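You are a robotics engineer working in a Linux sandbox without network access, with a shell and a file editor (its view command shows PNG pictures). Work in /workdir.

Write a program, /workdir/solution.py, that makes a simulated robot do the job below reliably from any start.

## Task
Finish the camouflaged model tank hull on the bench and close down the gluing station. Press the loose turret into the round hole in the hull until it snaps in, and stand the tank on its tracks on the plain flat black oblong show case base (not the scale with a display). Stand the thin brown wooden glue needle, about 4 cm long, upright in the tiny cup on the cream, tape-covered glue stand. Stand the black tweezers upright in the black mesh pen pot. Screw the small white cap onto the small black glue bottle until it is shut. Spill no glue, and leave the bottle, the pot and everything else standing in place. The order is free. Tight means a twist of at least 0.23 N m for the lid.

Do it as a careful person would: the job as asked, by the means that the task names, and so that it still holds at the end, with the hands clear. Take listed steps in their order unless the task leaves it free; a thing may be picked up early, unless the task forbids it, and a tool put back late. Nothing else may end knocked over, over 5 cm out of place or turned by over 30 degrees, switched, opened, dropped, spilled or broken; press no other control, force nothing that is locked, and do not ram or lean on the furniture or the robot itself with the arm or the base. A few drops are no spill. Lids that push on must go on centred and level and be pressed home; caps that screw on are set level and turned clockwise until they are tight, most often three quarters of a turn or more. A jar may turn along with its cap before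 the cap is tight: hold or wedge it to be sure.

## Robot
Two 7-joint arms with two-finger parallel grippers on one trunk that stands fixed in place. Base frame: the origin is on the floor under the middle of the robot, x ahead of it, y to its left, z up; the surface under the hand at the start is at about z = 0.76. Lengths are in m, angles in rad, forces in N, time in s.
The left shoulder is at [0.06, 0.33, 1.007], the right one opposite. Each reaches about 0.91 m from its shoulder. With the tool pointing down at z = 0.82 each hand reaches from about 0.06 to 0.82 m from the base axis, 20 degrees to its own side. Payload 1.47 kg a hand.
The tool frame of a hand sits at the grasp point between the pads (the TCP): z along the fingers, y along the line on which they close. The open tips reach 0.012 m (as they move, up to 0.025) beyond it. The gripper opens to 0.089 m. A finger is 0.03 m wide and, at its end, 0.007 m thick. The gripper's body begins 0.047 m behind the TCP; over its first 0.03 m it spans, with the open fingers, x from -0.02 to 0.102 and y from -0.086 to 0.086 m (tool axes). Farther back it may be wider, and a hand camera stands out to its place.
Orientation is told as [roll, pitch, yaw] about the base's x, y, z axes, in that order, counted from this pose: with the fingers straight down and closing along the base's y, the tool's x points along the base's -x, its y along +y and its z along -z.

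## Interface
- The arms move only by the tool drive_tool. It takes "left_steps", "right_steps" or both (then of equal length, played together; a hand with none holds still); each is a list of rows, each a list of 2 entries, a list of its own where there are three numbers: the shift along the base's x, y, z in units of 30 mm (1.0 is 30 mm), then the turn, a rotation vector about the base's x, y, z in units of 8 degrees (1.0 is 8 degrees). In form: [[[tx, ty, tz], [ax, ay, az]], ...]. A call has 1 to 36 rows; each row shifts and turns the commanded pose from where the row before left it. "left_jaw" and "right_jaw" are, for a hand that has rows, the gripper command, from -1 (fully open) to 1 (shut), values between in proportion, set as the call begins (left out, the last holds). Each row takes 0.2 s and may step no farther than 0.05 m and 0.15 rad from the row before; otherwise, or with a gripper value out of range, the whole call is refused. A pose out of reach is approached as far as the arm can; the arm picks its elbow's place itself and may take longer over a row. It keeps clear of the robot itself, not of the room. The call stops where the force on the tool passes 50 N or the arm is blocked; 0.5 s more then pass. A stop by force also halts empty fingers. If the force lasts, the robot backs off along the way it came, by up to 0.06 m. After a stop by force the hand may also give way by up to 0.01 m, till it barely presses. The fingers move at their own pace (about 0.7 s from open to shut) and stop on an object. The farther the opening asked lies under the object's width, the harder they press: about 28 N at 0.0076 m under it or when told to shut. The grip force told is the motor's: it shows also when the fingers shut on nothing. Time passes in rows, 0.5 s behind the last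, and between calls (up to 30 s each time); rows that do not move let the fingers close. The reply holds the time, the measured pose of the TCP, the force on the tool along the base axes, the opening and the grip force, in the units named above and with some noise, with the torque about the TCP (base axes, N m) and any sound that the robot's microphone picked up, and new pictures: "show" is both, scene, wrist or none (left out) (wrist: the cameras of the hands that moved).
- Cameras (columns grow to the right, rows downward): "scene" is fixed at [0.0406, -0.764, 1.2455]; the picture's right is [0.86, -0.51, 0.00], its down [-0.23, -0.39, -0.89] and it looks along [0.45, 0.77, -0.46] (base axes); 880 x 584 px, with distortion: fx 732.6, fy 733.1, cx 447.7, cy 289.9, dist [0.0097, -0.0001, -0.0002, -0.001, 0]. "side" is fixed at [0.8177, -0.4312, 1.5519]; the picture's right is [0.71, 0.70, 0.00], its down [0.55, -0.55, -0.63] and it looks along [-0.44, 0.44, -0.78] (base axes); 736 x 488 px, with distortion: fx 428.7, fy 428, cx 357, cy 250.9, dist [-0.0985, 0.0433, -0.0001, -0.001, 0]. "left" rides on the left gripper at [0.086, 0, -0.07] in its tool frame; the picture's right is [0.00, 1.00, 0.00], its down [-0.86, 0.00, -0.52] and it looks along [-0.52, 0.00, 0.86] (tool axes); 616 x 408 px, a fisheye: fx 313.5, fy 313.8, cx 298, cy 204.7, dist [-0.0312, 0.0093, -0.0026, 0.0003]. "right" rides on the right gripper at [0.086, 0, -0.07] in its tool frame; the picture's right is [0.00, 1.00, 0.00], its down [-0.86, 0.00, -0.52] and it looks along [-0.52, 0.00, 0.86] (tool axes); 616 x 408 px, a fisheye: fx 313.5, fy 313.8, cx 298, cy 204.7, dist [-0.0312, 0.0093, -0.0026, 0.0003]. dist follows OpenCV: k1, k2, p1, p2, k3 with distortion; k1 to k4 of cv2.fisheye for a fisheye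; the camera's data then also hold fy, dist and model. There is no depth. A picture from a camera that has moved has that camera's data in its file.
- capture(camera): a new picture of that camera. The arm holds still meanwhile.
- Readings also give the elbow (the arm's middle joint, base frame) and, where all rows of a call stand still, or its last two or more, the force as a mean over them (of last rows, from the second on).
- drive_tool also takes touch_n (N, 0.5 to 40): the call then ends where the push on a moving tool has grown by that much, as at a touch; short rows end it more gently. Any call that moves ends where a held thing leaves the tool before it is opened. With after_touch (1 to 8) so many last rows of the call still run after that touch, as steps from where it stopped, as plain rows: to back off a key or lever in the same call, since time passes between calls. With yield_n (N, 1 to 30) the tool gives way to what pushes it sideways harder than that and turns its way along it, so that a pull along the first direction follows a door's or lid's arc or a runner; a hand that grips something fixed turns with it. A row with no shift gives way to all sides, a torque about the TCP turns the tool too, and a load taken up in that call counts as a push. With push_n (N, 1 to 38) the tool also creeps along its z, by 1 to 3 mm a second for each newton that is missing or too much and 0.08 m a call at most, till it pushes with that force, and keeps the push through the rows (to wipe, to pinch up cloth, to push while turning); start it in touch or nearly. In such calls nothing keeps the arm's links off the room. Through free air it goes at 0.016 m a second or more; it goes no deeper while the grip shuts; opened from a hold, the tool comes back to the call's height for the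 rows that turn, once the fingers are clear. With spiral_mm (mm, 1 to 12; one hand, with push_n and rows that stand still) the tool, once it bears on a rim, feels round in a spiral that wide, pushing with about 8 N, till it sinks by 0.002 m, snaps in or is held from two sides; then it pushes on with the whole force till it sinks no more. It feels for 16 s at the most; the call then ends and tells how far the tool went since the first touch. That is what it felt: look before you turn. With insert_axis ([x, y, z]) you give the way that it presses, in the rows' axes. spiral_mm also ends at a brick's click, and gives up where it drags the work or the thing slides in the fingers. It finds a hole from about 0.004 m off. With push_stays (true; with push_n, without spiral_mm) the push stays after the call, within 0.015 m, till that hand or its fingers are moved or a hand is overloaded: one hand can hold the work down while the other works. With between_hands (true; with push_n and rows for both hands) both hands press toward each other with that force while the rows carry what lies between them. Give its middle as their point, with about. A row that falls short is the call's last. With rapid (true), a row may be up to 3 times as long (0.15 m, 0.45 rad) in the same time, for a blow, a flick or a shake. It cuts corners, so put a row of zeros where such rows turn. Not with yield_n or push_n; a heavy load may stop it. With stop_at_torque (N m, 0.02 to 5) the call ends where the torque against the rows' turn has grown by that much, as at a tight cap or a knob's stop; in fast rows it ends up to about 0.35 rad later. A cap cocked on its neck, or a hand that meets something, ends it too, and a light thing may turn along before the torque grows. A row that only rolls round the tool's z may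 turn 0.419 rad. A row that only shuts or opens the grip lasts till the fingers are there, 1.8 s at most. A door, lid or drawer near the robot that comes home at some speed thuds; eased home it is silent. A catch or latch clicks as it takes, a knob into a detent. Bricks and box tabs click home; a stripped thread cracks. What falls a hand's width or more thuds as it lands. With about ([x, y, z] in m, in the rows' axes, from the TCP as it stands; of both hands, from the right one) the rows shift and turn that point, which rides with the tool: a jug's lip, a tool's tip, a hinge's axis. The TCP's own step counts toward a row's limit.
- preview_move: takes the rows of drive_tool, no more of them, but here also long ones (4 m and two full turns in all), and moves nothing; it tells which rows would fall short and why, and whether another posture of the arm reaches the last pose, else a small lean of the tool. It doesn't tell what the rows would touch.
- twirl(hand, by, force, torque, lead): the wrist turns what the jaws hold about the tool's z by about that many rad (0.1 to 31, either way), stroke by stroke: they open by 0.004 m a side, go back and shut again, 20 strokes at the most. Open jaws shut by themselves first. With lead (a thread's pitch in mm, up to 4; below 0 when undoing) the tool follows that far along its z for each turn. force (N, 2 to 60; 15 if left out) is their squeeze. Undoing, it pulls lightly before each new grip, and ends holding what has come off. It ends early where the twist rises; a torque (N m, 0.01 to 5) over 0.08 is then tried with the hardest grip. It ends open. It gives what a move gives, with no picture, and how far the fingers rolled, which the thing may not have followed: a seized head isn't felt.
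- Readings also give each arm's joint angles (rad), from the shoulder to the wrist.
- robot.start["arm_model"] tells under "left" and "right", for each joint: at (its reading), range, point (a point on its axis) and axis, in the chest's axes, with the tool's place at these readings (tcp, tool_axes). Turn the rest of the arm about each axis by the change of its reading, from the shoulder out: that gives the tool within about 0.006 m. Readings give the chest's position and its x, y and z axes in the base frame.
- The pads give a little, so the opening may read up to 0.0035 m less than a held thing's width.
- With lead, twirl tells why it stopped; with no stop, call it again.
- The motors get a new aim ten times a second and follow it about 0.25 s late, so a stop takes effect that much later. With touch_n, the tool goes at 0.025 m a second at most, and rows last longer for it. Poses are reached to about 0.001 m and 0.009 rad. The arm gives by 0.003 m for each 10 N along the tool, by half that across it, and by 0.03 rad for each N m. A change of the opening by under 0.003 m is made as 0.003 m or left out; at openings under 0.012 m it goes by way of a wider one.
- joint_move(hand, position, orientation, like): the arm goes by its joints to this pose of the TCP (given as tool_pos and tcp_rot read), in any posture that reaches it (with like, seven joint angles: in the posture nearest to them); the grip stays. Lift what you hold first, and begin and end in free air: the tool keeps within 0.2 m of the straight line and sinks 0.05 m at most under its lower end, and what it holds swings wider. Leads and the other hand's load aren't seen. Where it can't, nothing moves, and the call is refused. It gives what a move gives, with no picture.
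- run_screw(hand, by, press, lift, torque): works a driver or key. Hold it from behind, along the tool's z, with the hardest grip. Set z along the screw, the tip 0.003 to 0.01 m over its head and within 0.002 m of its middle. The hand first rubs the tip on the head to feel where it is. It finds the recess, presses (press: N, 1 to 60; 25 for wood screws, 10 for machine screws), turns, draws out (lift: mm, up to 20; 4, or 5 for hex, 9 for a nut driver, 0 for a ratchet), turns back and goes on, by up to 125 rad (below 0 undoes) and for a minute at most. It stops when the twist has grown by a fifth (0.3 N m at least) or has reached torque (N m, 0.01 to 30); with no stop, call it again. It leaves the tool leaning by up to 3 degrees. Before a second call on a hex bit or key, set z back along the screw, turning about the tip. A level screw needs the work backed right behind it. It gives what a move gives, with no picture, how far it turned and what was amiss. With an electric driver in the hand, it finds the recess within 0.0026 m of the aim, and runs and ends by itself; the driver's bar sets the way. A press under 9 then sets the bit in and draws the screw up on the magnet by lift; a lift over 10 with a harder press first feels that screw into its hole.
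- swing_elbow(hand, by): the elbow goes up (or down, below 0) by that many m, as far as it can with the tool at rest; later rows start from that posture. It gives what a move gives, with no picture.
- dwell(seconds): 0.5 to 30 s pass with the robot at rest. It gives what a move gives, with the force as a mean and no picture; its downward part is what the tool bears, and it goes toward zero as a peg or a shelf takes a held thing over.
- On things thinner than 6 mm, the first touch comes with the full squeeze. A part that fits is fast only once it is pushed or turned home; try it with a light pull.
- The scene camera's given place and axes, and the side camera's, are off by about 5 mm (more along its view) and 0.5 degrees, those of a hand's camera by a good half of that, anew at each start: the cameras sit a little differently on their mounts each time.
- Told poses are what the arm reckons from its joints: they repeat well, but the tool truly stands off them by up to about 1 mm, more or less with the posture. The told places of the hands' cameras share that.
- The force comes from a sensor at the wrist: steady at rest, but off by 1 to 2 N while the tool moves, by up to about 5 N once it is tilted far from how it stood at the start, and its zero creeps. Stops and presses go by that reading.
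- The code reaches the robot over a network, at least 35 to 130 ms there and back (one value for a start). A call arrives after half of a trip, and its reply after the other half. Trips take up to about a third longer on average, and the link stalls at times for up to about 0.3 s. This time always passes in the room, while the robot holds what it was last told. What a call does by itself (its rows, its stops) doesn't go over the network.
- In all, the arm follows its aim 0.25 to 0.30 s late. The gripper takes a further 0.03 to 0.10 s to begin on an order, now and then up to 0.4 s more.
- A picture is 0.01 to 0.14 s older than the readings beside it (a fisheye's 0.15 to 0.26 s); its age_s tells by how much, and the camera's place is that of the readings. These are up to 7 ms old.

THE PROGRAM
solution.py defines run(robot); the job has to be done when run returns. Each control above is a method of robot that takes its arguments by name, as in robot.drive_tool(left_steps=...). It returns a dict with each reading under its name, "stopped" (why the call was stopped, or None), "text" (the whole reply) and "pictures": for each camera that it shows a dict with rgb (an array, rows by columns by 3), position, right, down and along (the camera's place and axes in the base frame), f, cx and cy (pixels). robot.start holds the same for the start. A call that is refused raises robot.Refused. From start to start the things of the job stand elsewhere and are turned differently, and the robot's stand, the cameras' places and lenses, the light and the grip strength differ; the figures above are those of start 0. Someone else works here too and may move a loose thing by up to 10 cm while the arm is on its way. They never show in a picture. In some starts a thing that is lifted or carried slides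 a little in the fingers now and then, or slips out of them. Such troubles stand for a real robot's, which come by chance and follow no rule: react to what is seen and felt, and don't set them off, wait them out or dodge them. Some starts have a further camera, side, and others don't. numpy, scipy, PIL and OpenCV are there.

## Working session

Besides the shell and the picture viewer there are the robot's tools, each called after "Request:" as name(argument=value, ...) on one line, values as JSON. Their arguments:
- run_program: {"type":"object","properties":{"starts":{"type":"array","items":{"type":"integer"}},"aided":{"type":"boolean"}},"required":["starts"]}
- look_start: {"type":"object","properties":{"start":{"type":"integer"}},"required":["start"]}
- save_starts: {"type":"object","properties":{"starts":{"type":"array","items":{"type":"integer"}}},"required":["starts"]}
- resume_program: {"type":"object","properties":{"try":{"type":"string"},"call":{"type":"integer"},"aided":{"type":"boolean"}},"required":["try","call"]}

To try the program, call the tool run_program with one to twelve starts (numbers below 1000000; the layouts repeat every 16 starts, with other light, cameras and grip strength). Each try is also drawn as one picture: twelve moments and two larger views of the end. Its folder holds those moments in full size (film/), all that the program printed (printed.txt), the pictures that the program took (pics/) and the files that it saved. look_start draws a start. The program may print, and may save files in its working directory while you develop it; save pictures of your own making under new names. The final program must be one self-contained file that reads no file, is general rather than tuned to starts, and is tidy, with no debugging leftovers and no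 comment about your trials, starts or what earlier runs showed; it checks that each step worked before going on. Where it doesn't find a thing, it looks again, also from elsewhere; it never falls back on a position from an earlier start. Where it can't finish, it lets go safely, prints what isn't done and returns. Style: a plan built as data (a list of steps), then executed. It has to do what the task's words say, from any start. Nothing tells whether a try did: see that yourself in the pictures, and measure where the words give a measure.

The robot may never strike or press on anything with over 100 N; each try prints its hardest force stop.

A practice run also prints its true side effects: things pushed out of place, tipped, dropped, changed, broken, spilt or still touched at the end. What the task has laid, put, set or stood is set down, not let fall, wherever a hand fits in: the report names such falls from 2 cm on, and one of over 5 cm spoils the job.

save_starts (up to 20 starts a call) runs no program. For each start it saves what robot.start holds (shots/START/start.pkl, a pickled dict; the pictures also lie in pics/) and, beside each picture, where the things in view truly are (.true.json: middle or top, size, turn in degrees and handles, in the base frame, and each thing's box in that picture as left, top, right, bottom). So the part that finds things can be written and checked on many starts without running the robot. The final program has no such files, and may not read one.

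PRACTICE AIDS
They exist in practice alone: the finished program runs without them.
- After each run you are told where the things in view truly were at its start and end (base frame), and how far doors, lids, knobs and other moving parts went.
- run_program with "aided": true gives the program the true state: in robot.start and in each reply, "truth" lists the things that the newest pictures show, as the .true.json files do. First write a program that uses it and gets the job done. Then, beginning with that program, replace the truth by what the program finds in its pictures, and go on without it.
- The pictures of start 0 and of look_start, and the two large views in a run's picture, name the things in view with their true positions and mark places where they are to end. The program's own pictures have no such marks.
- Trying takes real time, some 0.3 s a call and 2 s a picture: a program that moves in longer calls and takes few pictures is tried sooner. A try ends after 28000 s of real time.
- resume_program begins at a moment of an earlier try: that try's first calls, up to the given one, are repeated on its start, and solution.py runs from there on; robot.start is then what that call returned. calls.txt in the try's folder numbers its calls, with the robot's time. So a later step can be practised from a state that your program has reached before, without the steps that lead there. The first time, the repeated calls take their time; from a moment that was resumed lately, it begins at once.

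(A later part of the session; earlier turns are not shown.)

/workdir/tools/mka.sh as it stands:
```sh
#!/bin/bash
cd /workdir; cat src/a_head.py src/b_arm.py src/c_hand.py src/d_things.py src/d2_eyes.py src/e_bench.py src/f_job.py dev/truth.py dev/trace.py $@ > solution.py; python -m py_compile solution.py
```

```bash
cd /workdir && cat tools/pv.py tools/show.py tools/evc.py tools/evs.py tools/at.py tools/ed.py dev/truth.py; cat /tmp/x.py
```

```text
"""offline perception data"""
import sys,glob,pickle,types,os,numpy as np,cv2,math
sys.path.insert(0,'/workdir/tools'); sys.path.insert(0,'/workdir/dev')
from mont import mont
np.set_printoptions(suppress=True,linewidth=170)
def eyes():
    m=types.ModuleType('sol'); sys.modules['sol']=m
    src=''.join(open('/workdir/src/'+f).read() for f in ('a_head.py','b_arm.py','d_things.py','d2_eyes.py'))
    src+=open('/workdir/dev/truth.py').read()
    exec(compile(src,'sol','exec'),m.__dict__); return m
m=eyes()
def load(f): return pickle.load(open(f,'rb'))
def runs(pat='runs/03[015]_start*'): return sorted(glob.glob(pat))
_c={}
def truth(p): return {t['name']+('' if 'centre' in t else '^'):t for t in p['state'].get('truth') or []}
class Run:
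        s.path=path; s.files=sorted(glob.glob(path+'/[0-9]*_v.pkl')); s.pics=[load(f) for f in s.files]; s.n=8 if int(os.path.basename(path)[:3])<37 else 10
        s.mounts={}
        for side in('left','right'):
            s.mounts[side]=m.Mount([p for p in s.pics[:s.n] if p['side']==side])
        s.T0={}
        for p in s.pics[:s.n]: s.T0.update(truth(p))
    def view(s,i): return m.View(s.pics[i],s.mounts[s.pics[i]['side']])
    def true(s,i,name): return m.true_thing(truth(s.pics[i]),name)
    def closeups(s,name):
        """indices of pictures aimed at the thing"""
        out=[]
        for i,p in enumerate(s.pics):
            t=s.true(i,name)
            if i>=s.n and t and np.hypot(*(np.array(p['position'])-t.place)[:2])<0.012 and p['position'][2]-t.place[2]<0.29:
                T=truth(p); hull,tur=T.get('model tank hull'),T.get('model turret')
                built=hull and tur and np.hypot(*np.subtract(hull['centre'],tur['centre'])[:2])<0.04
                if name in('hull','turret') and built or name=='tank' and not built: continue
                if name=='cap' and t.place[2]>0.8: continue
                if name in('cup','pot') and s.true(i,'filled '+name): continue
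                if name=='case' and hull and hull['centre'][2]>0.778: continue
                out.append(i)
        return out
def ortho(run,i,thing,z,xr,yr,res):
    p=run.pics[i]; mt=run.mounts[p['side']]
    told=np.transpose([p['right'],p['down'],p['along']]); pl,ax=m.corrected(np.array(p['position']),m.Rotation.from_matrix(told).as_matrix(),mt.error)
    y,x=np.meshgrid(np.arange(yr[1],yr[0],-res),np.arange(xr[0],xr[1],res),indexing='ij')
    P=thing.spread(np.stack([x,y,0*x+z],-1)); uv=m.fisheye(p,(P-pl)@ax).astype(np.float32)
    return cv2.remap(p['rgb'],uv,None,cv2.INTER_CUBIC),P
def ticks(im,xr,yr,res,st):
    im=np.ascontiguousarray(im)
    for x in np.arange(np.ceil(xr[0]/st-1e-6)*st,xr[1],st):
        u=min(int(round((x-xr[0])/res)),im.shape[1]-1); im[::8,u]=(0,0,255); cv2.putText(im,f'{x*1000:.0f}',(u,10),0,0.33,(0,255,255))
    for y in np.arange(np.ceil(yr[0]/st-1e-6)*st,yr[1],st):
        v=min(int(round((yr[1]-y)/res)),im.shape[0]-1); im[v,::8]=(0,0,255); cv2.putText(im,f'{y*1000:.0f}',(0,v),0,0.33,(0,255,255))
    return im
def gam(rgb,g=0.7): return np.ascontiguousarray((255*(np.clip(rgb,0,255)/255.)**g).astype(np.uint8)[...,::-1])
"""show.py run:idx[:half] ... -> view/show.png (centre crops)"""
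import sys; sys.path.insert(0,'/workdir/tools')
from pv import *
ims=[]
for a in sys.argv[1:]:
    r,i,*h=a.split(':'); h=int(h[0]) if h else 130
    d=glob.glob('runs/%s_start%s'%tuple(r.split('s')))[0]
    p=load(glob.glob(d+'/%03d_*.pkl'%int(i))[0]); im=p['rgb']; cx,cy=int(p['cx']),int(p['cy'])
    c=im[max(cy-h,0):cy+h,max(cx-h,0):cx+h]; c=cv2.resize(gam(c),(400,400),interpolation=cv2.INTER_CUBIC); cv2.putText(c,a,(4,14),0,0.5,(0,255,255)); ims.append(c)
while len(ims)%min(len(ims),4): ims.append(0*ims[0])
n=min(len(ims),4); cv2.imwrite('view/show.png',np.vstack([np.hstack(ims[k:k+n]) for k in range(0,len(ims),n)]))
"""evc.py [names]: close-up sightings against the truth"""
from pv import *
from multiprocessing import Pool
from dataclasses import replace
def fix(n,t):
    if t is None: return t
    if n=='needle': return m.Thing(t.point(-0.01125),t.angle)
    if n=='curing box': return m.Thing(t.spread(np.array([0.055,-0.065,0])),t.angle)
    if n=='cup': return m.Thing(t.place+[0.0021,-0.0003,0],0)
    return t
names=sys.argv[1].split(',') if len(sys.argv)>1 else ['cap','bottle','capped bottle','turret','hull','tank','tank on its base','case','tweezers','pot','filled pot','needle','cup','filled cup']
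CONFUSE={'bottle':'capped bottle','capped bottle':'bottle','hull':'tank','tank':'hull','filled pot':'pot','filled cup':'cup','tank on its base':'case'}
def close(r,n):
    if n=='tank on its base': return [(i,r.true(i,'case')) for i in r.closeups('tank') if r.true(i,'tank').place[2]>0.765]
    if n=='tank': return [(i,r.true(i,n)) for i in r.closeups('tank') if r.true(i,n).place[2]<0.765]
    if 'bottle' in n: return [(i,r.true(i,'bottle')) for i in r.closeups('bottle') if (n!='bottle')==bool(r.true(i,'cap') and r.true(i,'cap').place[2]>0.8)]
    return [(i,fix(n,r.true(i,n))) for i in r.closeups(n)]
def one(path):
    r=Run(path); out={n:[] for n in names}; neg={n:[] for n in names}
    for n in names:
        for wrong,nn in ((0,n),(1,CONFUSE.get(n))):
            for i,t in close(r,nn) if nn else []:
                L=m.LOOKS[n]; c=complex(*t.place[:2]); S=L.sightings(r.view(i),c+0.002,0.025,3)
                if wrong: neg[n].append(S[0].score if S else 0); continue
                if not S: out[n].append((0,np.nan,np.nan,np.nan,np.nan,np.nan,0,path[5:].replace('_start','s')+':%d'%i)); continue
                s=S[0]; d=s.spot-c; own=d*np.exp(-1j*t.angle); p=r.pics[i]; hd=np.array(p['down']); cam=d/-complex(*hd[:2])
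                da=m.wrap(s.angle-t.angle) if not L.reversible else m.wrap(2*(s.angle-t.angle))/2
                alt=[x.score for x in S[1:] if abs(x.spot-s.spot)>0.012 or np.cos(x.angle-s.angle)<0.5 and not L.reversible]
                out[n].append((s.score,own.real*1e3,own.imag*1e3,np.degrees(da)*(L.turns>1 and 'filled' not in n),cam.real*1e3,cam.imag*1e3,max(alt,default=0),path[5:].replace('_start','s')+':%d'%i))
    return out,neg
if __name__=='__main__':
    res=Pool(2).map(one,runs(os.environ.get('RUNS','runs/03[015]_start*')))
    for n in names:
        rows=[x for o,_ in res for x in o[n]]; a=np.array([x[:7] for x in rows],float); neg=[x for _,g in res for x in g[n]]
        e=np.hypot(a[:,1],a[:,2]); k=a[:,0].argmin(); j=np.nanargmax(e)
        print('%-13s n%2d min %.2f (%s) med %.2f alt-gap %.2f (%s) neg %.2f | own %s sd %s | hand %s sd %s | max %.1f (%s) %.0f deg'%(n,len(a),a[k,0],rows[k][7],np.median(a[:,0]),(a[:,0]-a[:,6]).min(),rows[(a[:,0]-a[:,6]).argmin()][7],max(neg,default=0),np.round(np.nanmean(a[:,1:4],0),1),np.round(np.nanstd(a[:,1:4],0),1),np.round(np.nanmean(a[:,4:6],0),1),np.round(np.nanstd(a[:,4:6],0),1),e[j],rows[j][7],np.nanmax(abs(a[:,3]))))
"""evs.py [names]: survey sightings against the truth"""
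from pv import *
import time
from multiprocessing import Pool
from evc import fix
names=sys.argv[1].split(',') if len(sys.argv)>1 else ['cap','bottle','turret','hull','case','tweezers','pot','needle','cup','curing box']
def one(path):
    r=Run(path); V=[r.view(i) for i in range(r.n)]; out={}
    for n in names:
        L=m.LOOKS[n]; t0=time.process_time(); t=fix(n,m.true_thing(r.T0,n)); c=complex(*t.place[:2])
        R=m.ranked(L,V); tr=[s for s in R if abs(s.spot-c)<0.008 and (L.turns==1 or n=='needle' or abs(np.sin((s.angle-t.angle)/(1 if L.reversible else 2)))<0.1)]; fa=[s for s in R if abs(s.spot-c)>=0.008 or s not in tr]
        out[n]=(tr[0].score if tr else 0,fa[0].score if fa else 0,abs(tr[0].spot-c)*1000 if tr else np.nan,(fa[0].spot if fa else 0),time.process_time()-t0,fa[0].spot-c if fa else 9)
    return out
if __name__=='__main__':
    P=runs(os.environ.get('RUNS','runs/03[015]_start*')); res=Pool(2).map(one,P)
    for n in names:
        a=np.array([[x[n][k] for k in(0,1,2,4)] for x in res],float); k=(a[:,0]-a[:,1]).argsort()[:3]
        print('%-11s true min %.2f med %.2f | false max %.2f med %.2f | err max %.1f | cpu %.1f | worst'%(n,a[:,0].min(),np.median(a[:,0]),a[:,1].max(),np.median(a[:,1]),np.nanmax(a[:,2]),a[:,3].mean()),
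              ' '.join('%s %.2f/%.2f@(%.3f,%.3f)%s'%(P[i][5:].replace('_start','s'),a[i,0],a[i,1],np.real(res[i][n][3]),np.imag(res[i][n][3]),'near' if abs(res[i][n][5])<0.03 else '') for i in k))
"""at.py name run x y [angle]: cue strengths of the best sighting near a spot in each view that shows it (x='t': true place)"""
from pv import *
from evc import fix
for a in sys.argv[1:]:
    n,p,*xy=a.split(':'); L=m.LOOKS[n]; r=Run('runs/'+p.replace('s','_start'))
    t=fix(n,m.true_thing(r.T0,n)); c=complex(*map(float,xy)) if xy else complex(*t.place[:2]); o=[]
    for i in list(range(r.n))+([] if xy else r.closeups(n)[:1]):
        v=r.view(i)
        if abs(v.spot-c)<0.3:
            S=L.sightings(v,c,0.008,1) if xy else [L.settled(v,c,t.angle)]
            for s in filter(None,S): o.append('%d d%.2f %.2f %s'%(i,abs(v.spot-c),s.score,np.round([q.strength(v,np.array([s.spot]),np.array([s.angle]),L.foot)[0] for q in L.cues],2)))
    print(a,*o,sep='\n   ')
def sub(f,*pairs):
    s=open(f).read()
    for a,b in pairs:
        assert s.count(a)==1,(f,a,s.count(a)); s=s.replace(a,b)
    open(f,'w').write(s)
def cut(f,a,b,new):
    s=open(f).read(); i=s.index(a); j=s.index(b,i) if b else len(s); open(f,'w').write(s[:i]+new+s[j:])

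# ---- development: eyes that use the truth
import pickle, time
def true_thing(T,name):
    def g(n): return T.get(n)
    def xy(t,z): return level(t.get('centre',t.get('top')),z)
    if name=='cap' and g('lid'):
        t=g('lid'); return Thing(xy(t,t['foot_top_z'][0])) if t['tilt']<10 else None
    if name in('bottle','capped bottle') and g('lens glue bottle'): return Thing(xy(g('lens glue bottle'),BENCH))
    if name=='turret' and g('model turret'):
        t=g('model turret'); a=(t['yaw']-90)*DEG; return Thing(xy(t,t['foot_top_z'][0])-0.026*compass(a),a) if t['tilt']<12 else None
    if name in('hull','tank') and g('model tank hull'):
        t=g('model tank hull'); a=(t['yaw']-90)*DEG; return Thing(xy(t,t['foot_top_z'][0])+0.0035*compass(a),a) if t['tilt']<12 else None
    if name in('case','tank on its base'):
        t=g('show case') or g('case^')
        if t: return Thing(xy(t,BENCH),(t['yaw']+90)*DEG)
    if name=='tweezers' and g('black tweezers'):
        t=g('black tweezers'); return Thing(xy(t,t['foot_top_z'][0]),t['yaw']*DEG) if BENCH-0.005<t['centre'][2]<0.79 else None
    if name=='needle' and g('glue needle'):
        t=g('glue needle'); return Thing(xy(t,t['foot_top_z'][0]),(t['yaw']+90)*DEG) if BENCH-0.005<t['centre'][2]<0.79 else None
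    if name in('pot','filled pot'):
        t=g('pen pot') or g('pen pot^')
        if t and (name=='pot' or g('black tweezers') and norm(xy(g('black tweezers'),0)-xy(t,0))<0.04): return Thing(xy(t,BENCH))
    if name in('cup','filled cup') and g('glue cup^'):
        t=g('glue cup^')
        if name=='cup' or g('glue needle') and norm(xy(g('glue needle'),0)-xy(t,0))<0.008 and g('glue needle')['centre'][2]>0.79: return Thing(xy(t,t['top'][2]))
    if name=='stand':
        t=g('taped glue stand')
        if t: return Thing(xy(t,BENCH),t['yaw']*DEG)
        if g('glue cup^'): return Thing(xy(g('glue cup^'),BENCH)+[-0.004,0.002,0],-97*DEG)
    if name=='curing box':
        if g('curing box'): return Thing(xy(g('curing box'),BENCH),math.pi)
        if g('curing box power switch'): return Thing(xy(g('curing box power switch'),BENCH)+[0.055,-0.065,0],math.pi)
def true_ref(T,n):
    t=true_thing(T,n)
    if t is None: return t
    if n=='needle': return Thing(t.point(-0.01125),t.angle)
    if n=='curing box': return Thing(t.spread(np.array([0.055,-0.065,0])),t.angle)
    if n in('cup','filled cup'): return Thing(t.place+[0.0021,-0.0003,0],0)
    return t
TN={'cap':'lid','tweezers':'black tweezers','needle':'glue needle','turret':'model turret','tank':'model tank hull'}
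def run(robot):
    bench=Bench(robot); random.seed(int(robot.start['left_tool_pos'][0]*1e4))
    bench.search("curing box", "bottle", "pot", "case", "hull", "cup", "turret", "cap", "tweezers", "needle")
    def TT(p): return {t['name']+('' if 'centre' in t else '^'):t for t in p['state']['truth'] or []}
    def drop(name,step,n):
        for k in range(n):
            ARM[0]=name
            try: step(bench); return True
            except Slip: pass
            except Setback as e: print('setback',e); bench.stand_clear(); return
            bench.stand_clear()
            try:
                hand=bench.hover(bench.hands,level(ARM[-1],BENCH),0.32); T=TT(hand.picture())
                if TN[name] not in T:
                    for c in('scene',): T={t['name']+('' if 'centre' in t else '^'):t for t in robot.capture(camera=c)['truth']}
                if TN[name] not in T: print('LOST',name); bench.stand_clear(); return
                t=T[TN[name]]; print('REST',name,{k:v for k,v in t.items() if k not in('name','box','handles')})
                hand=bench.hover([hand],level(t['centre'],BENCH),0.17); pic=hand.picture()
                th=true_ref(TT(pic),name)
                seen=located(name,View(pic,bench.mounts[hand]),th or Thing(level(t['centre'],BENCH)))
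            except Setback as e: print('setback',e); seen=None
            bench.stand_clear()
            if not seen or not th: return
            bench.things[name]=seen
    drop('cap',set_cap,3); drop('tweezers',stand_tweezers,3); drop('needle',stand_needle,2); drop('turret',set_turret,4)
```

```bash
cd /workdir && tools/mka.sh && cp solution.py dev/last_mka.txt && wc -l solution.py
```

```text
1630 solution.py
```

Request:
run_program(starts=[30,31], aided=true)

```text
start 30: the program ran to its end; ended at 457 s after 289 calls; force stops 0; side effects: none; picture: runs/045_start30/film.png
truly, at the start (base frame, m): model tank hull middle [0.43, 0.169, 0.771], turned 161.0 degrees; case top [0.256, 0.253, 0.773], turned -64.0 degrees; glue needle middle [0.273, 0.175, 0.762], turned -90.0 degrees; glue cup top [0.331, 0.009, 0.779], turned -90.0 degrees; black tweezers middle [0.201, -0.209, 0.764], turned -85.0 degrees; pen pot top [0.583, -0.211, 0.764], turned 180.0 degrees; lens glue bottle middle [0.413, -0.244, 0.796], turned 124.0 degrees; curing box power switch middle [0.495, -0.315, 0.866], turned to 8.0 degrees (shut 8.0, open -8.0); model stowage box middle [0.405, 0.08, 0.761], turned 20.0 degrees; foil snippet middle [0.416, 0.058, 0.76], its own corners [[0.408, 0.067, 0.76], [0.406, 0.051, 0.76], [0.424, 0.049, 0.76], [0.426, 0.065, 0.76]], 100% lying open; foil offcut middle [0.458, 0.051, 0.76], its own corners [[0.43, 0.091, 0.76], [0.439, 0.007, 0.76], [0.483, 0.011, 0.76], [0.485, 0.097, 0.76]], 100% lying open; foil snippet middle [0.415, 0.038, 0.76], its own corners [[0.405, 0.042, 0.76], [0.407, 0.03, 0.76], [0.425, 0.034, 0.76], [0.423, 0.046, 0.76]], 100% lying open; lid middle [0.48, -0.17, 0.768], turned -90.0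 degrees; model road wheel middle [0.376, 0.023, 0.762], turned -69.0 degrees; model hatch middle [0.388, -0.002, 0.765], turned -83.0 degrees; model road wheel middle [0.396, -0.008, 0.766], turned 87.0 degrees
truly, at the end (base frame, m): model tank hull middle [0.256, 0.255, 0.784], turned 115.0 degrees; case top [0.256, 0.253, 0.773], turned -64.0 degrees; glue needle middle [0.329, 0.008, 0.795], turned 107.0 degrees; glue cup top [0.331, 0.009, 0.779], turned -90.0 degrees; black tweezers middle [0.563, -0.195, 0.832], turned -27.0 degrees; pen pot top [0.583, -0.211, 0.764], turned 180.0 degrees; lens glue bottle middle [0.413, -0.241, 0.796], turned 117.0 degrees; curing box start button middle [0.495, -0.44, 0.867], slid to -0.0 (shut 0.0, open 0.004); curing box power switch middle [0.495, -0.315, 0.866], turned to 8.0 degrees (shut 8.0, open -8.0); nearly empty bag of model parts middle [0.325, 0.404, 0.765]; lid middle [0.413, -0.241, 0.829], turned 5.0 degrees; model turret middle [0.283, 0.268, 0.797], turned 116.0 degrees; curing box cord middle [0.367, -0.574, 0.775]; curing box middle [0.55, -0.38, 0.812], turned -90.0 degrees; dusting brush middle [0.462, 0.395, 0.765], turned -86.0 degrees; curing box drawer middle [0.499, -0.38, 0.782], slid to 0.0 (shut 0.0, open 0.15)
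truly, parts that move: curing box power switch turns from 8 (shut) to -8 (open) degrees: 8 at the start, 8 to 8 on the way, 8 at the end; curing box start button slides from 0 (shut) to 4 (open) mm: -0 at the start, -0 to -0 on the way, -0 at the end; zero button slides from 0 (shut) to 4 (open) mm: -0 at the start, -0 to -0 on the way, -0 at the end; count button slides from 0 (shut) to 5 (open) mm: -0 at the start, -0 to -0 on the way, -0 at the end; curing box drawer slides from 0 (shut) to 150 (open) mm: 0 at the start, 0 to 0 on the way, 0 at the end; fume fan switch turns from 8 (shut) to -8 (open) degrees: 8 at the start, 8 to 8 on the way, 8 at the end; black tweezers leaf turns from 0 (shut) to 2 (open) degrees: -0 at the start, -0 to 0.6 on the way, -0 at the end; fan rotor turns from 0 (shut) to 360 (open) degrees: 0 at the start, 0 to 0 on the way, 0 at the end

start 31: the program ran to its end; ended at 457 s after 307 calls; force stops 0; side effects: none; picture: runs/045_start31/film.png
truly, at the start (base frame, m): model tank hull middle [0.426, 0.087, 0.771], turned -79.0 degrees; case top [0.28, 0.229, 0.772], turned 91.0 degrees; glue needle middle [0.273, 0.125, 0.762], turned -90.0 degrees; glue cup top [0.331, -0.041, 0.779], turned -90.0 degrees; black tweezers middle [0.278, -0.301, 0.764], turned -85.0 degrees; pen pot top [0.552, -0.252, 0.764], turned 14.0 degrees; lens glue bottle middle [0.396, -0.309, 0.796], turned -72.0 degrees; curing box power switch middle [0.495, -0.365, 0.866], turned to 8.0 degrees (shut 8.0, open -8.0); curing box start button middle [0.495, -0.49, 0.867], slid to -0.0 (shut 0.0, open 0.004); pen pot middle [0.552, -0.252, 0.809], turned 14.0 degrees; curing box middle [0.55, -0.43, 0.812], turned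 -90.0 degrees; lid middle [0.48, -0.22, 0.768], turned -90.0 degrees; curing box drawer middle [0.499, -0.43, 0.782], slid to 0.0 (shut 0.0, open 0.15); used foil sheet middle [0.36, -0.212, 0.76], its own corners [[0.309, -0.193, 0.76], [0.323, -0.251, 0.76], [0.41, -0.231, 0.76], [0.397, -0.172, 0.76]], 100% lying open; model stowage box middle [0.405, 0.03, 0.761], turned 20.0 degrees; foil snippet middle [0.416, 0.008, 0.76], its own corners [[0.408, 0.017, 0.76], [0.406, 0.001, 0.76], [0.424, -0.001, 0.76], [0.426, 0.015, 0.76]], 100% lying open
truly, at the end (base frame, m): model tank hull middle [0.284, 0.228, 0.783], turned -89.0 degrees; case top [0.281, 0.228, 0.772], turned 92.0 degrees; glue needle middle [0.329, -0.04, 0.795], turned -105.0 degrees; glue cup top [0.331, -0.041, 0.779], turned -90.0 degrees; black tweezers middle [0.563, -0.229, 0.832], turned -121.0 degrees; pen pot top [0.552, -0.252, 0.764], turned 15.0 degrees; lens glue bottle middle [0.396, -0.309, 0.796], turned -72.0 degrees; curing box start button middle [0.495, -0.49, 0.867], slid to -0.0 (shut 0.0, open 0.004); curing box power switch middle [0.495, -0.365, 0.866], turned to 8.0 degrees (shut 8.0, open -8.0); nearly empty bag of model parts middle [0.325, 0.354, 0.765]; curing box middle [0.55, -0.43, 0.812], turned -90.0 degrees; model turret middle [0.254, 0.227, 0.796], turned -87.0 degrees; curing box drawer middle [0.499, -0.43, 0.782], slid to 0.0 (shut 0.0, open 0.15); curing box cord middle [0.367, -0.624, 0.775]; dusting brush middle [0.462, 0.345, 0.765], turned -86.0 degrees; show case middle [0.281, 0.228, 0.766], turned 92.0 degrees
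truly, parts that move: curing box power switch turns from 8 (shut) to -8 (open) degrees: 8 at the start, 8 to 8 on the way, 8 at the end; curing box start button slides from 0 (shut) to 4 (open) mm: -0 at the start, -0 to -0 on the way, -0 at the end; curing box drawer slides from 0 (shut) to 150 (open) mm: 0 at the start, 0 to 0 on the way, 0 at the end; zero button slides from 0 (shut) to 4 (open) mm: -0 at the start, -0 to -0 on the way, -0 at the end; count button slides from 0 (shut) to 5 (open) mm: -0 at the start, -0 to -0 on the way, -0 at the end; black tweezers leaf turns from 0 (shut) to 2 (open) degrees: -0 at the start, -0 to -0 on the way, -0 at the end; fume fan switch turns from 8 (shut) to -8 (open) degrees: 8 at the start, 8 to 8 on the way, 8 at the end; fan rotor turns from 0 (shut) to 360 (open) degrees: 0 at the start, 0 to 0 on the way, 0 at the end
setback, set the cap on the bottle: no arm can get there
setback, set the cap on the bottle: no arm can get there
setback, set the turret into the hull: the turret would not go in
setback, set the cap on the bottle: no arm can get there
setback, set the cap on the bottle: no arm can get there
setback, set the cap on the bottle: no arm can get there
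setback, set the cap on the bottle: no arm can get there
not done: set the cap on the bottle
not done: screw the cap tight
```

```bash
cd /workdir; grep -n -i "twist\|shut\|done\|setback" runs/045_start30/trace.txt | sed -n 1,45p; echo; cut -c1-200 runs/045_start31/trace.txt | sed -n 1,45p
```

```text
32:   shut right 0.0171 [ 0.4789 -0.1672  0.7895] [120.   0.] F [-0.6  0.3  0.3]
42:done: set the cap on the bottle
47:   shut left 0.0267 [ 0.4192 -0.2309  0.8024] [-120.   65.] F [-0.2 -1.4 -0.4]
49:   twist 0.071
50:   shut right 0.0171 [ 0.4088 -0.2414  0.8456] [-175.  -45.] F [-3.   3.9  0.5]
51:   twist 0.116
52:   twist 0.106
53:   twist 0.072
54:   twist 0.068
55:   twist 0.102
56:   twist 0.081
57:   twist 0.074
58:   shut right 0.0171 [ 0.4083 -0.242   0.8468] [-175.  -45.] F [-2.6  5.   0.9]
59:   twist 0.134
60:   twist 0.099
61:   twist 0.188
62:   twist 0.288
63:   twist 0.384
68:done: screw the cap tight
78:   shut right 0.0023 [ 0.1986 -0.1562  0.7894] [-85.  25.] F [-1.3  2.1  0. ]
84:done: stand the tweezers in the pen pot
95:   shut left 0.0035 [0.2498 0.1727 0.7837] [ 2. 57.] F [-2.1 -1.7  9.1]
100:done: stand the needle in the glue cup
110:   shut left 0.0357 [0.6084 0.3146 0.7963] [1. 0.] F [-0.3  0.   0.3]
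118:done: set the turret into the hull
122:   shut left 0.0 [0.4323 0.1712 0.8444] [-109.    0.] F [-0.4  0.   0.2]
129:   shut left 0.0351 [0.4325 0.1698 0.8088] [-109.   -0.] F [-0.6 -0.2  0.3]
135:done: press the turret home
145:   shut right 0.0351 [0.4334 0.1729 0.8084] [71.  0.] F [0.5 0.5 0.3]
152:done: stand the tank on the show case base

   reach () right [ 0.3  -0.44  1.12] [135.  31.] ->  cost 0.0 cpu 0.1 t 3
   reach () left [0.3369 0.3369 0.9761] [225.  31.] ->  cost 0.0 cpu 0.1 t 6
   reach () left [0.49   0.498  0.9761] [270.  31.] ->  cost 0.0 cpu 0.1 t 8
   reach () left [0.6    0.348  0.9761] [270.  31.] ->  cost 0.0 cpu 0.1 t 11
   reach () left [0.58   0.138  0.9761] [270.  31.] ->  cost 0.0 cpu 0.1 t 14
   reach () left [0.3369 0.1269 0.9761] [225.  31.] ->  cost 0.0 cpu 0.1 t 17
   reach () left [0.3  0.44 1.12] [225.  31.] ->  cost 0.0 cpu 0.1 t 22
   reach () right [ 0.3369 -0.3369  0.9761] [135.  31.] ->  cost 0.0 cpu 0.1 t 24
   reach () right [ 0.4631 -0.4869  0.9761] [45. 31.] ->  cost 0.0 cpu 0.1 t 28
   reach () right [ 0.5731 -0.3369  0.9761] [45. 31.] ->  cost 0.0 cpu 0.1 t 31
   reach () right [ 0.5531 -0.1269  0.9761] [45. 31.] ->  cost 0.0 cpu 0.1 t 34
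   reach () right [ 0.3369 -0.1269  0.9761] [135.  31.] ->  cost 0.0 cpu 0.1 t 38
   reach () right [ 0.3  -0.44  1.12] [135.  31.] ->  cost 0.0 cpu 0.1 t 42
   found curing box 1.00 [ 0.4923 -0.3676] -179 err [-2.7 -2.6] 0.9
   found bottle 0.76 [ 0.3976 -0.3089] 0 err [1.6 0.1] 0.0
   found pot 0.67 [ 0.5526 -0.2535] 0 err [ 0.6 -1.5] 0.0
   found case 0.91 [0.2797 0.2268] 1 err [-0.3 -2.2] -179.8
   found hull 0.79 [0.4247 0.0838] -168 err [ 2.1 -2.5] 1.3
   found cup 0.92 [ 0.3328 -0.0414] 0 err [-0.3 -0.1] 0.0
   found turret 0.83 [0.6103 0.2669] -179 err [-0.7 -0.5] -0.2
   found cap 0.49 [ 0.48   -0.2231] 0 err [-0.  -3.1] 0.0
   found tweezers 0.90 [ 0.2808 -0.301 ] -85 err [2.8 0. ] -0.2
   found needle 0.76 [0.2615 0.1236] 1 err [-0.2 -1.4] 1.5
   reach ('cap',) right [ 0.442  -0.2231  0.8261] [ 0. 31.] ->  cost 0.0 cpu 0.3 t 64
   located [10] cap 1.00 [ 0.4818 -0.2198] 0 err [1.8 0.2] 0.0
   reach () right [ 0.3  -0.44  1.12] [225.  31.] ->  cost 0.0 cpu 0.1 t 70
setback, set the cap on the bottle: no arm can get there
   reach ('cap',) right [ 0.4818 -0.1818  0.8261] [270.  31.] ->  cost 0.0 cpu 0.2 t 74
   located [11] cap 1.00 [ 0.4804 -0.2206] 0 err [ 0.4 -0.6] 0.0
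   reach () right [ 0.3  -0.44  1.12] [270.  31.] ->  cost 0.0 cpu 0.1 t 78
setback, set the cap on the bottle: no arm can get there
   reach ('tweezers',) right [ 0.2808 -0.263   0.8261] [270.  31.] ->  cost 0.0 cpu 0.2 t 81
   located [12] tweezers 0.93 [ 0.2805 -0.3014] -85 err [ 2.5 -0.4] 0.0
   reach () right [ 0.3  -0.44  1.12] [315.  31.] ->  cost 0.0 cpu 0.1 t 85
   reach ('pot',) right [ 0.5146 -0.2535  0.8711] [ 0. 31.] ->  cost 0.5 cpu 0.1 t 91
   located [13] pot 0.99 [ 0.5522 -0.2516] 0 err [0.2 0.4] 0.0
   reach ('tweezers',) right [ 0.2771 -0.2636  0.8261] [-85.  31.] -> [ 0.2747 -0.2359  0.7875] [-85.  50.] cost 0.0 cpu 0.9 t 99
   located [14] tweezers 0.93 [ 0.2807 -0.3006] -85 err [2.7 0.4] 0.0
   touch True [ 0.2748 -0.2354  0.7878] [-85.  50.] aim z 0.7835 F [-0.4  0.8  1.2] gap 0.0195
   shut right 0.002 [ 0.2748 -0.2356  0.7878] [-85.  50.] F [-0.4  0.6  0.4]
   reach ('pot',) right [ 0.5548 -0.247   1.0152] [240. -28.] -> [ 0.5603 -0.2374  0.9012] [240. -28.] cost 0.0 cpu 0.3 t 111
   touch True [ 0.5604 -0.2381  0.9011] [-120.  -28.] aim z 0.8912 F [0.9 0.2 0.4] gap 0.002
   reach () right [ 0.5254 -0.2248  0.9531] [315.  31.] ->  cost 0.0 cpu 0.2 t 126
      [15 t=126] black tweezers: [0.278, -0.301, 0.764] -85.0 -> [0.563, -0.229, 0.832] -121.0 tilt 77
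   located [15] filled pot 1.00 [ 0.5534 -0.2527] 60 err [ 1.4 -0.7] 59.9
```

```bash
cd /workdir && grep -n -B2 -A60 "touching\|located.*turret" runs/045_start31/trace.txt | cut -c1-170 | grep -v "^--" | sed -n 1,110p
```

```text
62-   reach () right [ 0.3  -0.44  1.12] [315.  31.] ->  cost 0.0 cpu 0.2 t 178
63-   reach ('turret',) left [0.6103 0.305  0.8301] [270.  31.] ->  cost 0.0 cpu 0.2 t 182
64:   located [20] turret 0.95 [0.6102 0.2676] -179 err [-0.8  0.1] -0.3
65-   reach () left [0.3  0.44 1.12] [270.  31.] ->  cost 0.0 cpu 0.1 t 186
66-   reach ('hull',) left [0.4247 0.1218 0.8261] [270.  31.] ->  cost 0.0 cpu 0.1 t 190
67-   located [21] hull 0.99 [0.4218 0.0857] -169 err [-0.8 -0.6] 0.3
68-   reach ('turret',) left [0.5722 0.2671 0.8301] [ 1. 31.] -> [0.6102 0.2676 0.7967] [1. 0.] cost 0.0 cpu 0.2 t 199
69:   located [22] turret 0.94 [0.6113 0.2668] -179 err [ 0.3 -0.6] -0.4
70-   touch False [0.6105 0.2659 0.7965] [0. 0.] aim z 0.7967 F [0.4 0.  0.2] gap 0.0421
71-   shut left 0.0355 [0.6104 0.2659 0.7966] [0. 0.] F [0.5 0.2 0.3]
72-   reach ('hull',) left [0.4209 0.0855 0.8306] [11.  0.] -> [0.4209 0.0855 0.8196] [11.  0.] cost 0.0 cpu 0.1 t 210
73-   touch True [0.4219 0.0791 0.814 ] [11.  1.] aim z 0.8018 F [ 0.2 -0.2  0.4] gap 0.0355
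74-   touch True [0.4215 0.0848 0.8139] [11.  1.] aim z 0.8018 F [ 0.3 -0.1  0. ] gap 0.0355
75-   touch True [0.4188 0.086  0.814 ] [11.  1.] aim z 0.8018 F [ 0.4 -0.2  0.5] gap 0.0355
76-   touch True [0.4222 0.0856 0.8136] [11.  0.] aim z 0.8018 F [-0.1  0.   0. ] gap 0.0355
77-   touch True [0.4193 0.087  0.8139] [11.  1.] aim z 0.8018 F [0.  0.1 0.7] gap 0.0355
78-   touch True [0.4204 0.0855 0.8139] [11.  0.] aim z 0.8018 F [ 0.9 -0.3  0.1] gap 0.0355
79-   touch True [0.4224 0.0871 0.8139] [11.  0.] aim z 0.8018 F [0.4 0.3 0.5] gap 0.0355
80-   touch True [0.4199 0.084  0.8139] [11.  0.] aim z 0.8018 F [ 0.6 -0.1 -0.2] gap 0.0355
81-   touch True [0.4209 0.0869 0.8139] [11.  0.] aim z 0.8018 F [0.5 0.1 0.6] gap 0.0355
82-   touch True [0.4213 0.0843 0.8136] [11.  1.] aim z 0.8018 F [0.7 0.3 0.3] gap 0.0355
83-   touch True [0.422  0.0835 0.8135] [12.  0.] aim z 0.8018 F [ 0.4 -0.2  0.1] gap 0.0355
84-   touch True [0.4232 0.0855 0.8135] [11.  0.] aim z 0.8018 F [ 0.8  0.1 -0.1] gap 0.0355
85-   touch True [0.4181 0.0841 0.8139] [11.  0.] aim z 0.8018 F [ 0.7  0.4 -0.1] gap 0.0355
86-   touch True [0.4201 0.0893 0.814 ] [11.  0.] aim z 0.8018 F [0.8 0.2 0.6] gap 0.0355
87-   touch True [0.4201 0.0821 0.8137] [11.  0.] aim z 0.8018 F [ 0.9 -0.1 -0.1] gap 0.0355
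88-   touch True [0.4239 0.0835 0.8133] [11.  1.] aim z 0.8018 F [0.8 0.6 0.5] gap 0.0355
89-   touch True [0.4216 0.0899 0.814 ] [11.  1.] aim z 0.8018 F [0.3 0.1 0.7] gap 0.0355
90-   touch True [0.4235 0.0864 0.814 ] [11.  1.] aim z 0.8018 F [ 0.4 -0.5  0.3] gap 0.0355
91-   touch True [0.4212 0.0878 0.8139] [11.  0.] aim z 0.8018 F [ 0.7 -0.1  0.4] gap 0.0355
92-   touch True [0.4162 0.0869 0.8143] [11.  1.] aim z 0.8018 F [0.6 0.1 0.9] gap 0.0355
93-   touch True [0.4183 0.0878 0.8141] [11.  1.] aim z 0.8018 F [0.5 0.4 0.5] gap 0.0355
94-   touch True [0.4229 0.0887 0.8141] [11.  1.] aim z 0.8018 F [ 0.8  0.2 -0.2] gap 0.0355
95-   touch True [0.4176 0.0851 0.814 ] [11.  0.] aim z 0.8018 F [0.7 0.  0.9] gap 0.0355
96-   touch True [0.4204 0.0842 0.8137] [11.  1.] aim z 0.8018 F [ 0.5 -0.1  0. ] gap 0.0355
97-   touch True [0.4217 0.0829 0.8135] [11.  0.] aim z 0.8018 F [0.1 0.3 0.8] gap 0.0355
98-   touch True [0.4188 0.0816 0.8137] [11.  1.] aim z 0.8018 F [0.2 0.  0.4] gap 0.0355
99-   touch True [0.4206 0.0869 0.814 ] [11.  1.] aim z 0.8018 F [0.6 0.1 1.1] gap 0.0355
100-   touch True [0.4247 0.0854 0.814 ] [11.  1.] aim z 0.8018 F [0.  0.1 0.8] gap 0.0355
101-setback, set the turret into the hull: the turret would not go in
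102-   reach () left [0.6104 0.2659 0.8666] [0. 0.] -> [0.6104 0.2659 0.8046] [0. 0.] cost 2.0 cpu 0.1 t 284
103-   touch True [0.6112 0.2672 0.7967] [0. 0.] aim z 0.7926 F [0.7 0.  0.6] gap 0.0355
104-   reach () left [0.3  0.44 1.12] [315.  31.] ->  cost 0.0 cpu 0.1 t 294
105-   reach ('turret',) left [0.5844 0.2928 0.8301] [315.  31.] ->  cost 0.0 cpu 0.2 t 301
106-      [23 t=301] model tank hull: [0.426, 0.087, 0.771] -79.0 -> [0.43, 0.084, 0.771] -79.0 tilt 0
107:   located [23] turret 0.96 [0.6096 0.2677] -181 err [-0.4  1.2] -0.3
108-   reach () left [0.3  0.44 1.12] [315.  31.] ->  cost 0.0 cpu 0.1 t 305
109-   reach ('hull',) left [0.4487 0.1126 0.8261] [225.  31.] ->  cost 0.0 cpu 0.1 t 310
110-   located [24] hull 0.99 [0.4256 0.0839] -169 err [-1.   0.6] 0.4
111-   reach ('turret',) left [0.5716 0.2686 0.8301] [-1. 31.] -> [0.6096 0.2677 0.7967] [-1.  0.] cost 2.0 cpu 0.2 t 318
112:   located [25] turret 0.95 [0.6098 0.2675] -181 err [-0.2  1. ] -0.1
113-   touch False [0.6095 0.2678 0.7963] [-1.  0.] aim z 0.7967 F [0.1 0.2 0. ] gap 0.0425
114-   shut left 0.0355 [0.6097 0.2677 0.7964] [-1.  0.] F [0.2 0.2 0.3]
115-   reach ('hull',) left [0.4255 0.0839 0.8304] [12.  0.] -> [0.4255 0.0839 0.8194] [12.  0.] cost 2.0 cpu 0.1 t 329
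116-   touch True [0.4262 0.0775 0.8137] [12.  0.] aim z 0.8016 F [0.1 0.3 1.1] gap 0.0355
117-   touch True [0.426  0.0835 0.8087] [12.  0.] aim z 0.8016 F [0.7 0.3 1.3] gap 0.0355
118-   reach () left [0.3876 0.0839 0.8401] [ 0. 31.] ->  cost 0.0 cpu 0.3 t 342
119-      [26 t=342] model turret: [0.585, 0.267, 0.773] -89.0 -> [0.4, 0.078, 0.785] -79.0 tilt 0
120-   located [26] tank 1.00 [0.4264 0.0835] -169 err [-0.2  0.2] 0.5
121-done: set the turret into the hull
122-   reach () left [0.3  0.44 1.12] [135.  31.] ->  cost 0.0 cpu 0.2 t 348
123-   reach ('tank',) left [0.4628 0.0914 0.8261] [-169.   31.] -> [0.4256 0.0839 0.8092] [-169.    0.] cost 0.0 cpu 0.2 t 358
124-   located [27] tank 1.00 [0.427  0.0832] -169 err [ 0.5 -0.1] 0.3
125-   shut left 0.0 [0.4268 0.0838 0.8438] [-169.    0.] F [0.3 0.1 0.4]
126-   touch True [0.4272 0.084  0.8188] [-169.    0.] aim z 0.8092 F [0.2 0.3 0.9] gap 0.0
127-   heard snap t 367
128-   lift 33.57
129-   press [0.4296 0.0818 0.8175] [-168.   -0.] F [ 0.9  0.9 13.9]
130-   lift 0.12
131-   touch False [0.4269 0.0827 0.8098] [-169.    0.] aim z 0.8092 F [0.9 0.7 0.4] gap 0.0456
132-   shut left 0.0347 [0.4272 0.0822 0.81  ] [-169.    0.] F [0.5 0.6 0.4]
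133-   lift -0.88
134-   touch True [0.427  0.0821 0.81  ] [-169.    0.] aim z 0.8080 F [0.5 0.2 0.6] gap 0.0347
135-   reach () left [0.4539 0.1101 0.8401] [225.  31.] ->  cost 0.0 cpu 0.2 t 388
136-   located [28] tank 0.98 [0.4252 0.0825] -169 err [-1.3  1.2] 0.3
137-done: press the turret home
138-   reach () left [0.3  0.44 1.12] [225.  31.] ->  cost 0.0 cpu 0.1 t 392
139-   reach ('tank',) left [0.4539 0.1101 0.8261] [225.  31.] ->  cost 0.0 cpu 0.2 t 396
140-   located [29] tank 1.00 [0.4258 0.0819] -169 err [-0.8  0.6] -0.3
141-   reach () left [0.3  0.44 1.12] [225.  31.] ->  cost 0.0 cpu 0.1 t 400
142-   reach ('case',) left [0.3065 0.2536 0.8261] [225.  31.] ->  cost 0.0 cpu 0.1 t 404
143-   located [30] case 0.85 [0.2796 0.2288] 1 err [-0.4 -0.2] -179.7
144-   reach ('tank',) left [0.4631 0.089  0.8261] [-169.   31.] -> [0.4258 0.0819 0.8092] [-169.    0.] cost 0.0 cpu 0.1 t 406
145-   located [31] tank 0.99 [0.4252 0.0817] -169 err [-1.3  0.4] -0.1
146-   touch False [0.4255 0.0811 0.8089] [-169.    1.] aim z 0.8092 F [0.7 0.3 0.1] gap 0.0464
147-   shut left 0.0351 [0.4254 0.0808 0.8091] [-169.    0.] F [0.6 0.3 0.2]
148-   reach ('case',) left [0.2796 0.2288 0.8421] [-178.    0.] -> [0.2796 0.2288 0.8211] [-178.    0.] cost 0.1 cpu 0.1 t 416
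149-   touch True [0.2797 0.2279 0.8211] [-178.    1.] aim z 0.8131 F [0.7 0.7 0.7] gap 0.0351
150-   reach () left [0.3065 0.2557 0.8521] [225.  31.] ->  cost 0.0 cpu 0.2 t 425
151-      [32 t=425] model tank hull: [0.43, 0.084, 0.771] -79.0 -> [0.284, 0.228, 0.783] -89.0 tilt 0
152-      [32 t=425] model turret: [0.4, 0.078, 0.785] -79.0 -> [0.254, 0.227, 0.796] -87.0 tilt 0
153-   located [32] tank on its base 0.98 [0.28   0.2285] 1 err [-1.   0.5] 179.4
154-done: stand the tank on the show case base
155-   reach () left [0.3  0.44 1.12] [225.  31.] ->  cost 0.0 cpu 0.1 t 429
156-   reach ('cap',) right [ 0.4536 -0.1937  0.8311] [315.  31.] ->  cost 0.1 cpu 0.2 t 433
157-   located [33] cap 1.00 [ 0.4807 -0.2201] 0 err [ 0.7 -0.1] 0.0
158-   reach () right [ 0.3  -0.44  1.12] [315.  31.] ->  cost 0.0 cpu 0.1 t 437
159-setback, set the cap on the bottle: no arm can get there
160-   reach ('cap',) right [ 0.4538 -0.247   0.9261] [45. 31.] ->  cost 1.2 cpu 0.2 t 441
161-   located [34] cap 1.00 [ 0.48   -0.2195] 0 err [-0.   0.5] 0.0
162-   reach () right [ 0.3  -0.44  1.12] [45. 31.] ->  cost 0.0 cpu 0.1 t 444
163-setback, set the cap on the bottle: no arm can get there
164-   reach ('cap',) right [ 0.4531 -0.2464  0.9261] [45. 31.] ->  cost 1.2 cpu 0.2 t 447
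165-   located [35] cap 1.00 [ 0.4807 -0.22  ] 0 err [0.7 0. ] 0.0
166-   reach () right [ 0.3  -0.44  1.12] [ 0. 31.] ->  cost 0.0 cpu 0.1 t 451
167-setback, set the cap on the bottle: no arm can get there
168-   reach ('cap',) right [ 0.4538 -0.2469  0.9261] [45. 31.] ->  cost 1.2 cpu 0.2 t 454
169-   located [36] cap 1.00 [ 0.4806 -0.2201] 0 err [ 0.6 -0.1] 0.0
170-   reach () right [ 0.3  -0.44  1.12] [90. 31.] ->  cost 0.0 cpu 0.1 t 457
171-setback, set the cap on the bottle: no arm can get there
```

```bash
cd /workdir && cat tools/fakeall.sh; ls tools dev shots | head -120; grep -i "pot\|cap" runs/035_start15/trace.txt | head -14 | cut -c1-160
```

```text
#!/bin/bash
cd /workdir; export OMP_NUM_THREADS=1; python tools/fake2.py 0 1 2 3 4 5 6 7 > /tmp/fa.txt 2>&1 &
python tools/fake2.py 8 9 10 11 12 13 14 15 > /tmp/fb.txt 2>&1; wait; grep -h "START\|setback\|not done\|Error" /tmp/fa.txt /tmp/fb.txt
dev:
aid.py
arm.py
base.py
baseline1.txt
cam.py
drops.py
e1.py
e10.py
e11.py
e12.py
e13.py
e14.py
e15.py
e16.py
e17.py
e18.py
e19.py
e2.py
e20.py
e21.py
e22.py
e3.py
e4.py
e5.py
e6.py
e7.py
e8.py
e9.py
eyes_aided.py
kin.py
last_mka.txt
old_c_hand.py
p.py
resume_base.py
trace.py
truth.py
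why.py

shots:
0
1
10
100
1003
11
12
13
14
15
16
17
2
3
4
5
54321
6
7
777777
8
9

tools:
at.py
ba.py
cands.py
crops.py
cues.py
dbg.py
ed.py
evc.py
evs.py
fake.py
fake2.py
fakeall.sh
fk0.py
grip.py
lib.py
mk.sh
mka.sh
mkf.sh
mont.py
moved.py
pk.py
pv.py
show.py
stack.sh
summ.py
zoom.py
   reach ('cap',) right [ 0.5126 -0.2388  0.8857] [150.  31.] -> [ 0.48   -0.22    0.7892] [150.   0.] cost 3.5 cpu 0.5 t 41
done: set the cap on the bottle
done: screw the cap tight
   reach ('pot',) right [ 0.552  -0.2143  0.8707] [270.  31.] ->  cost 0.5 cpu 0.1 t 261
   reach ('pot',) right [ 0.5568 -0.2511  1.0104] [210. -40.] -> [ 0.5664 -0.2456  0.8964] [210. -40.] cost 0.0 cpu 0.3 t 278
done: stand the tweezers in the pen pot
```

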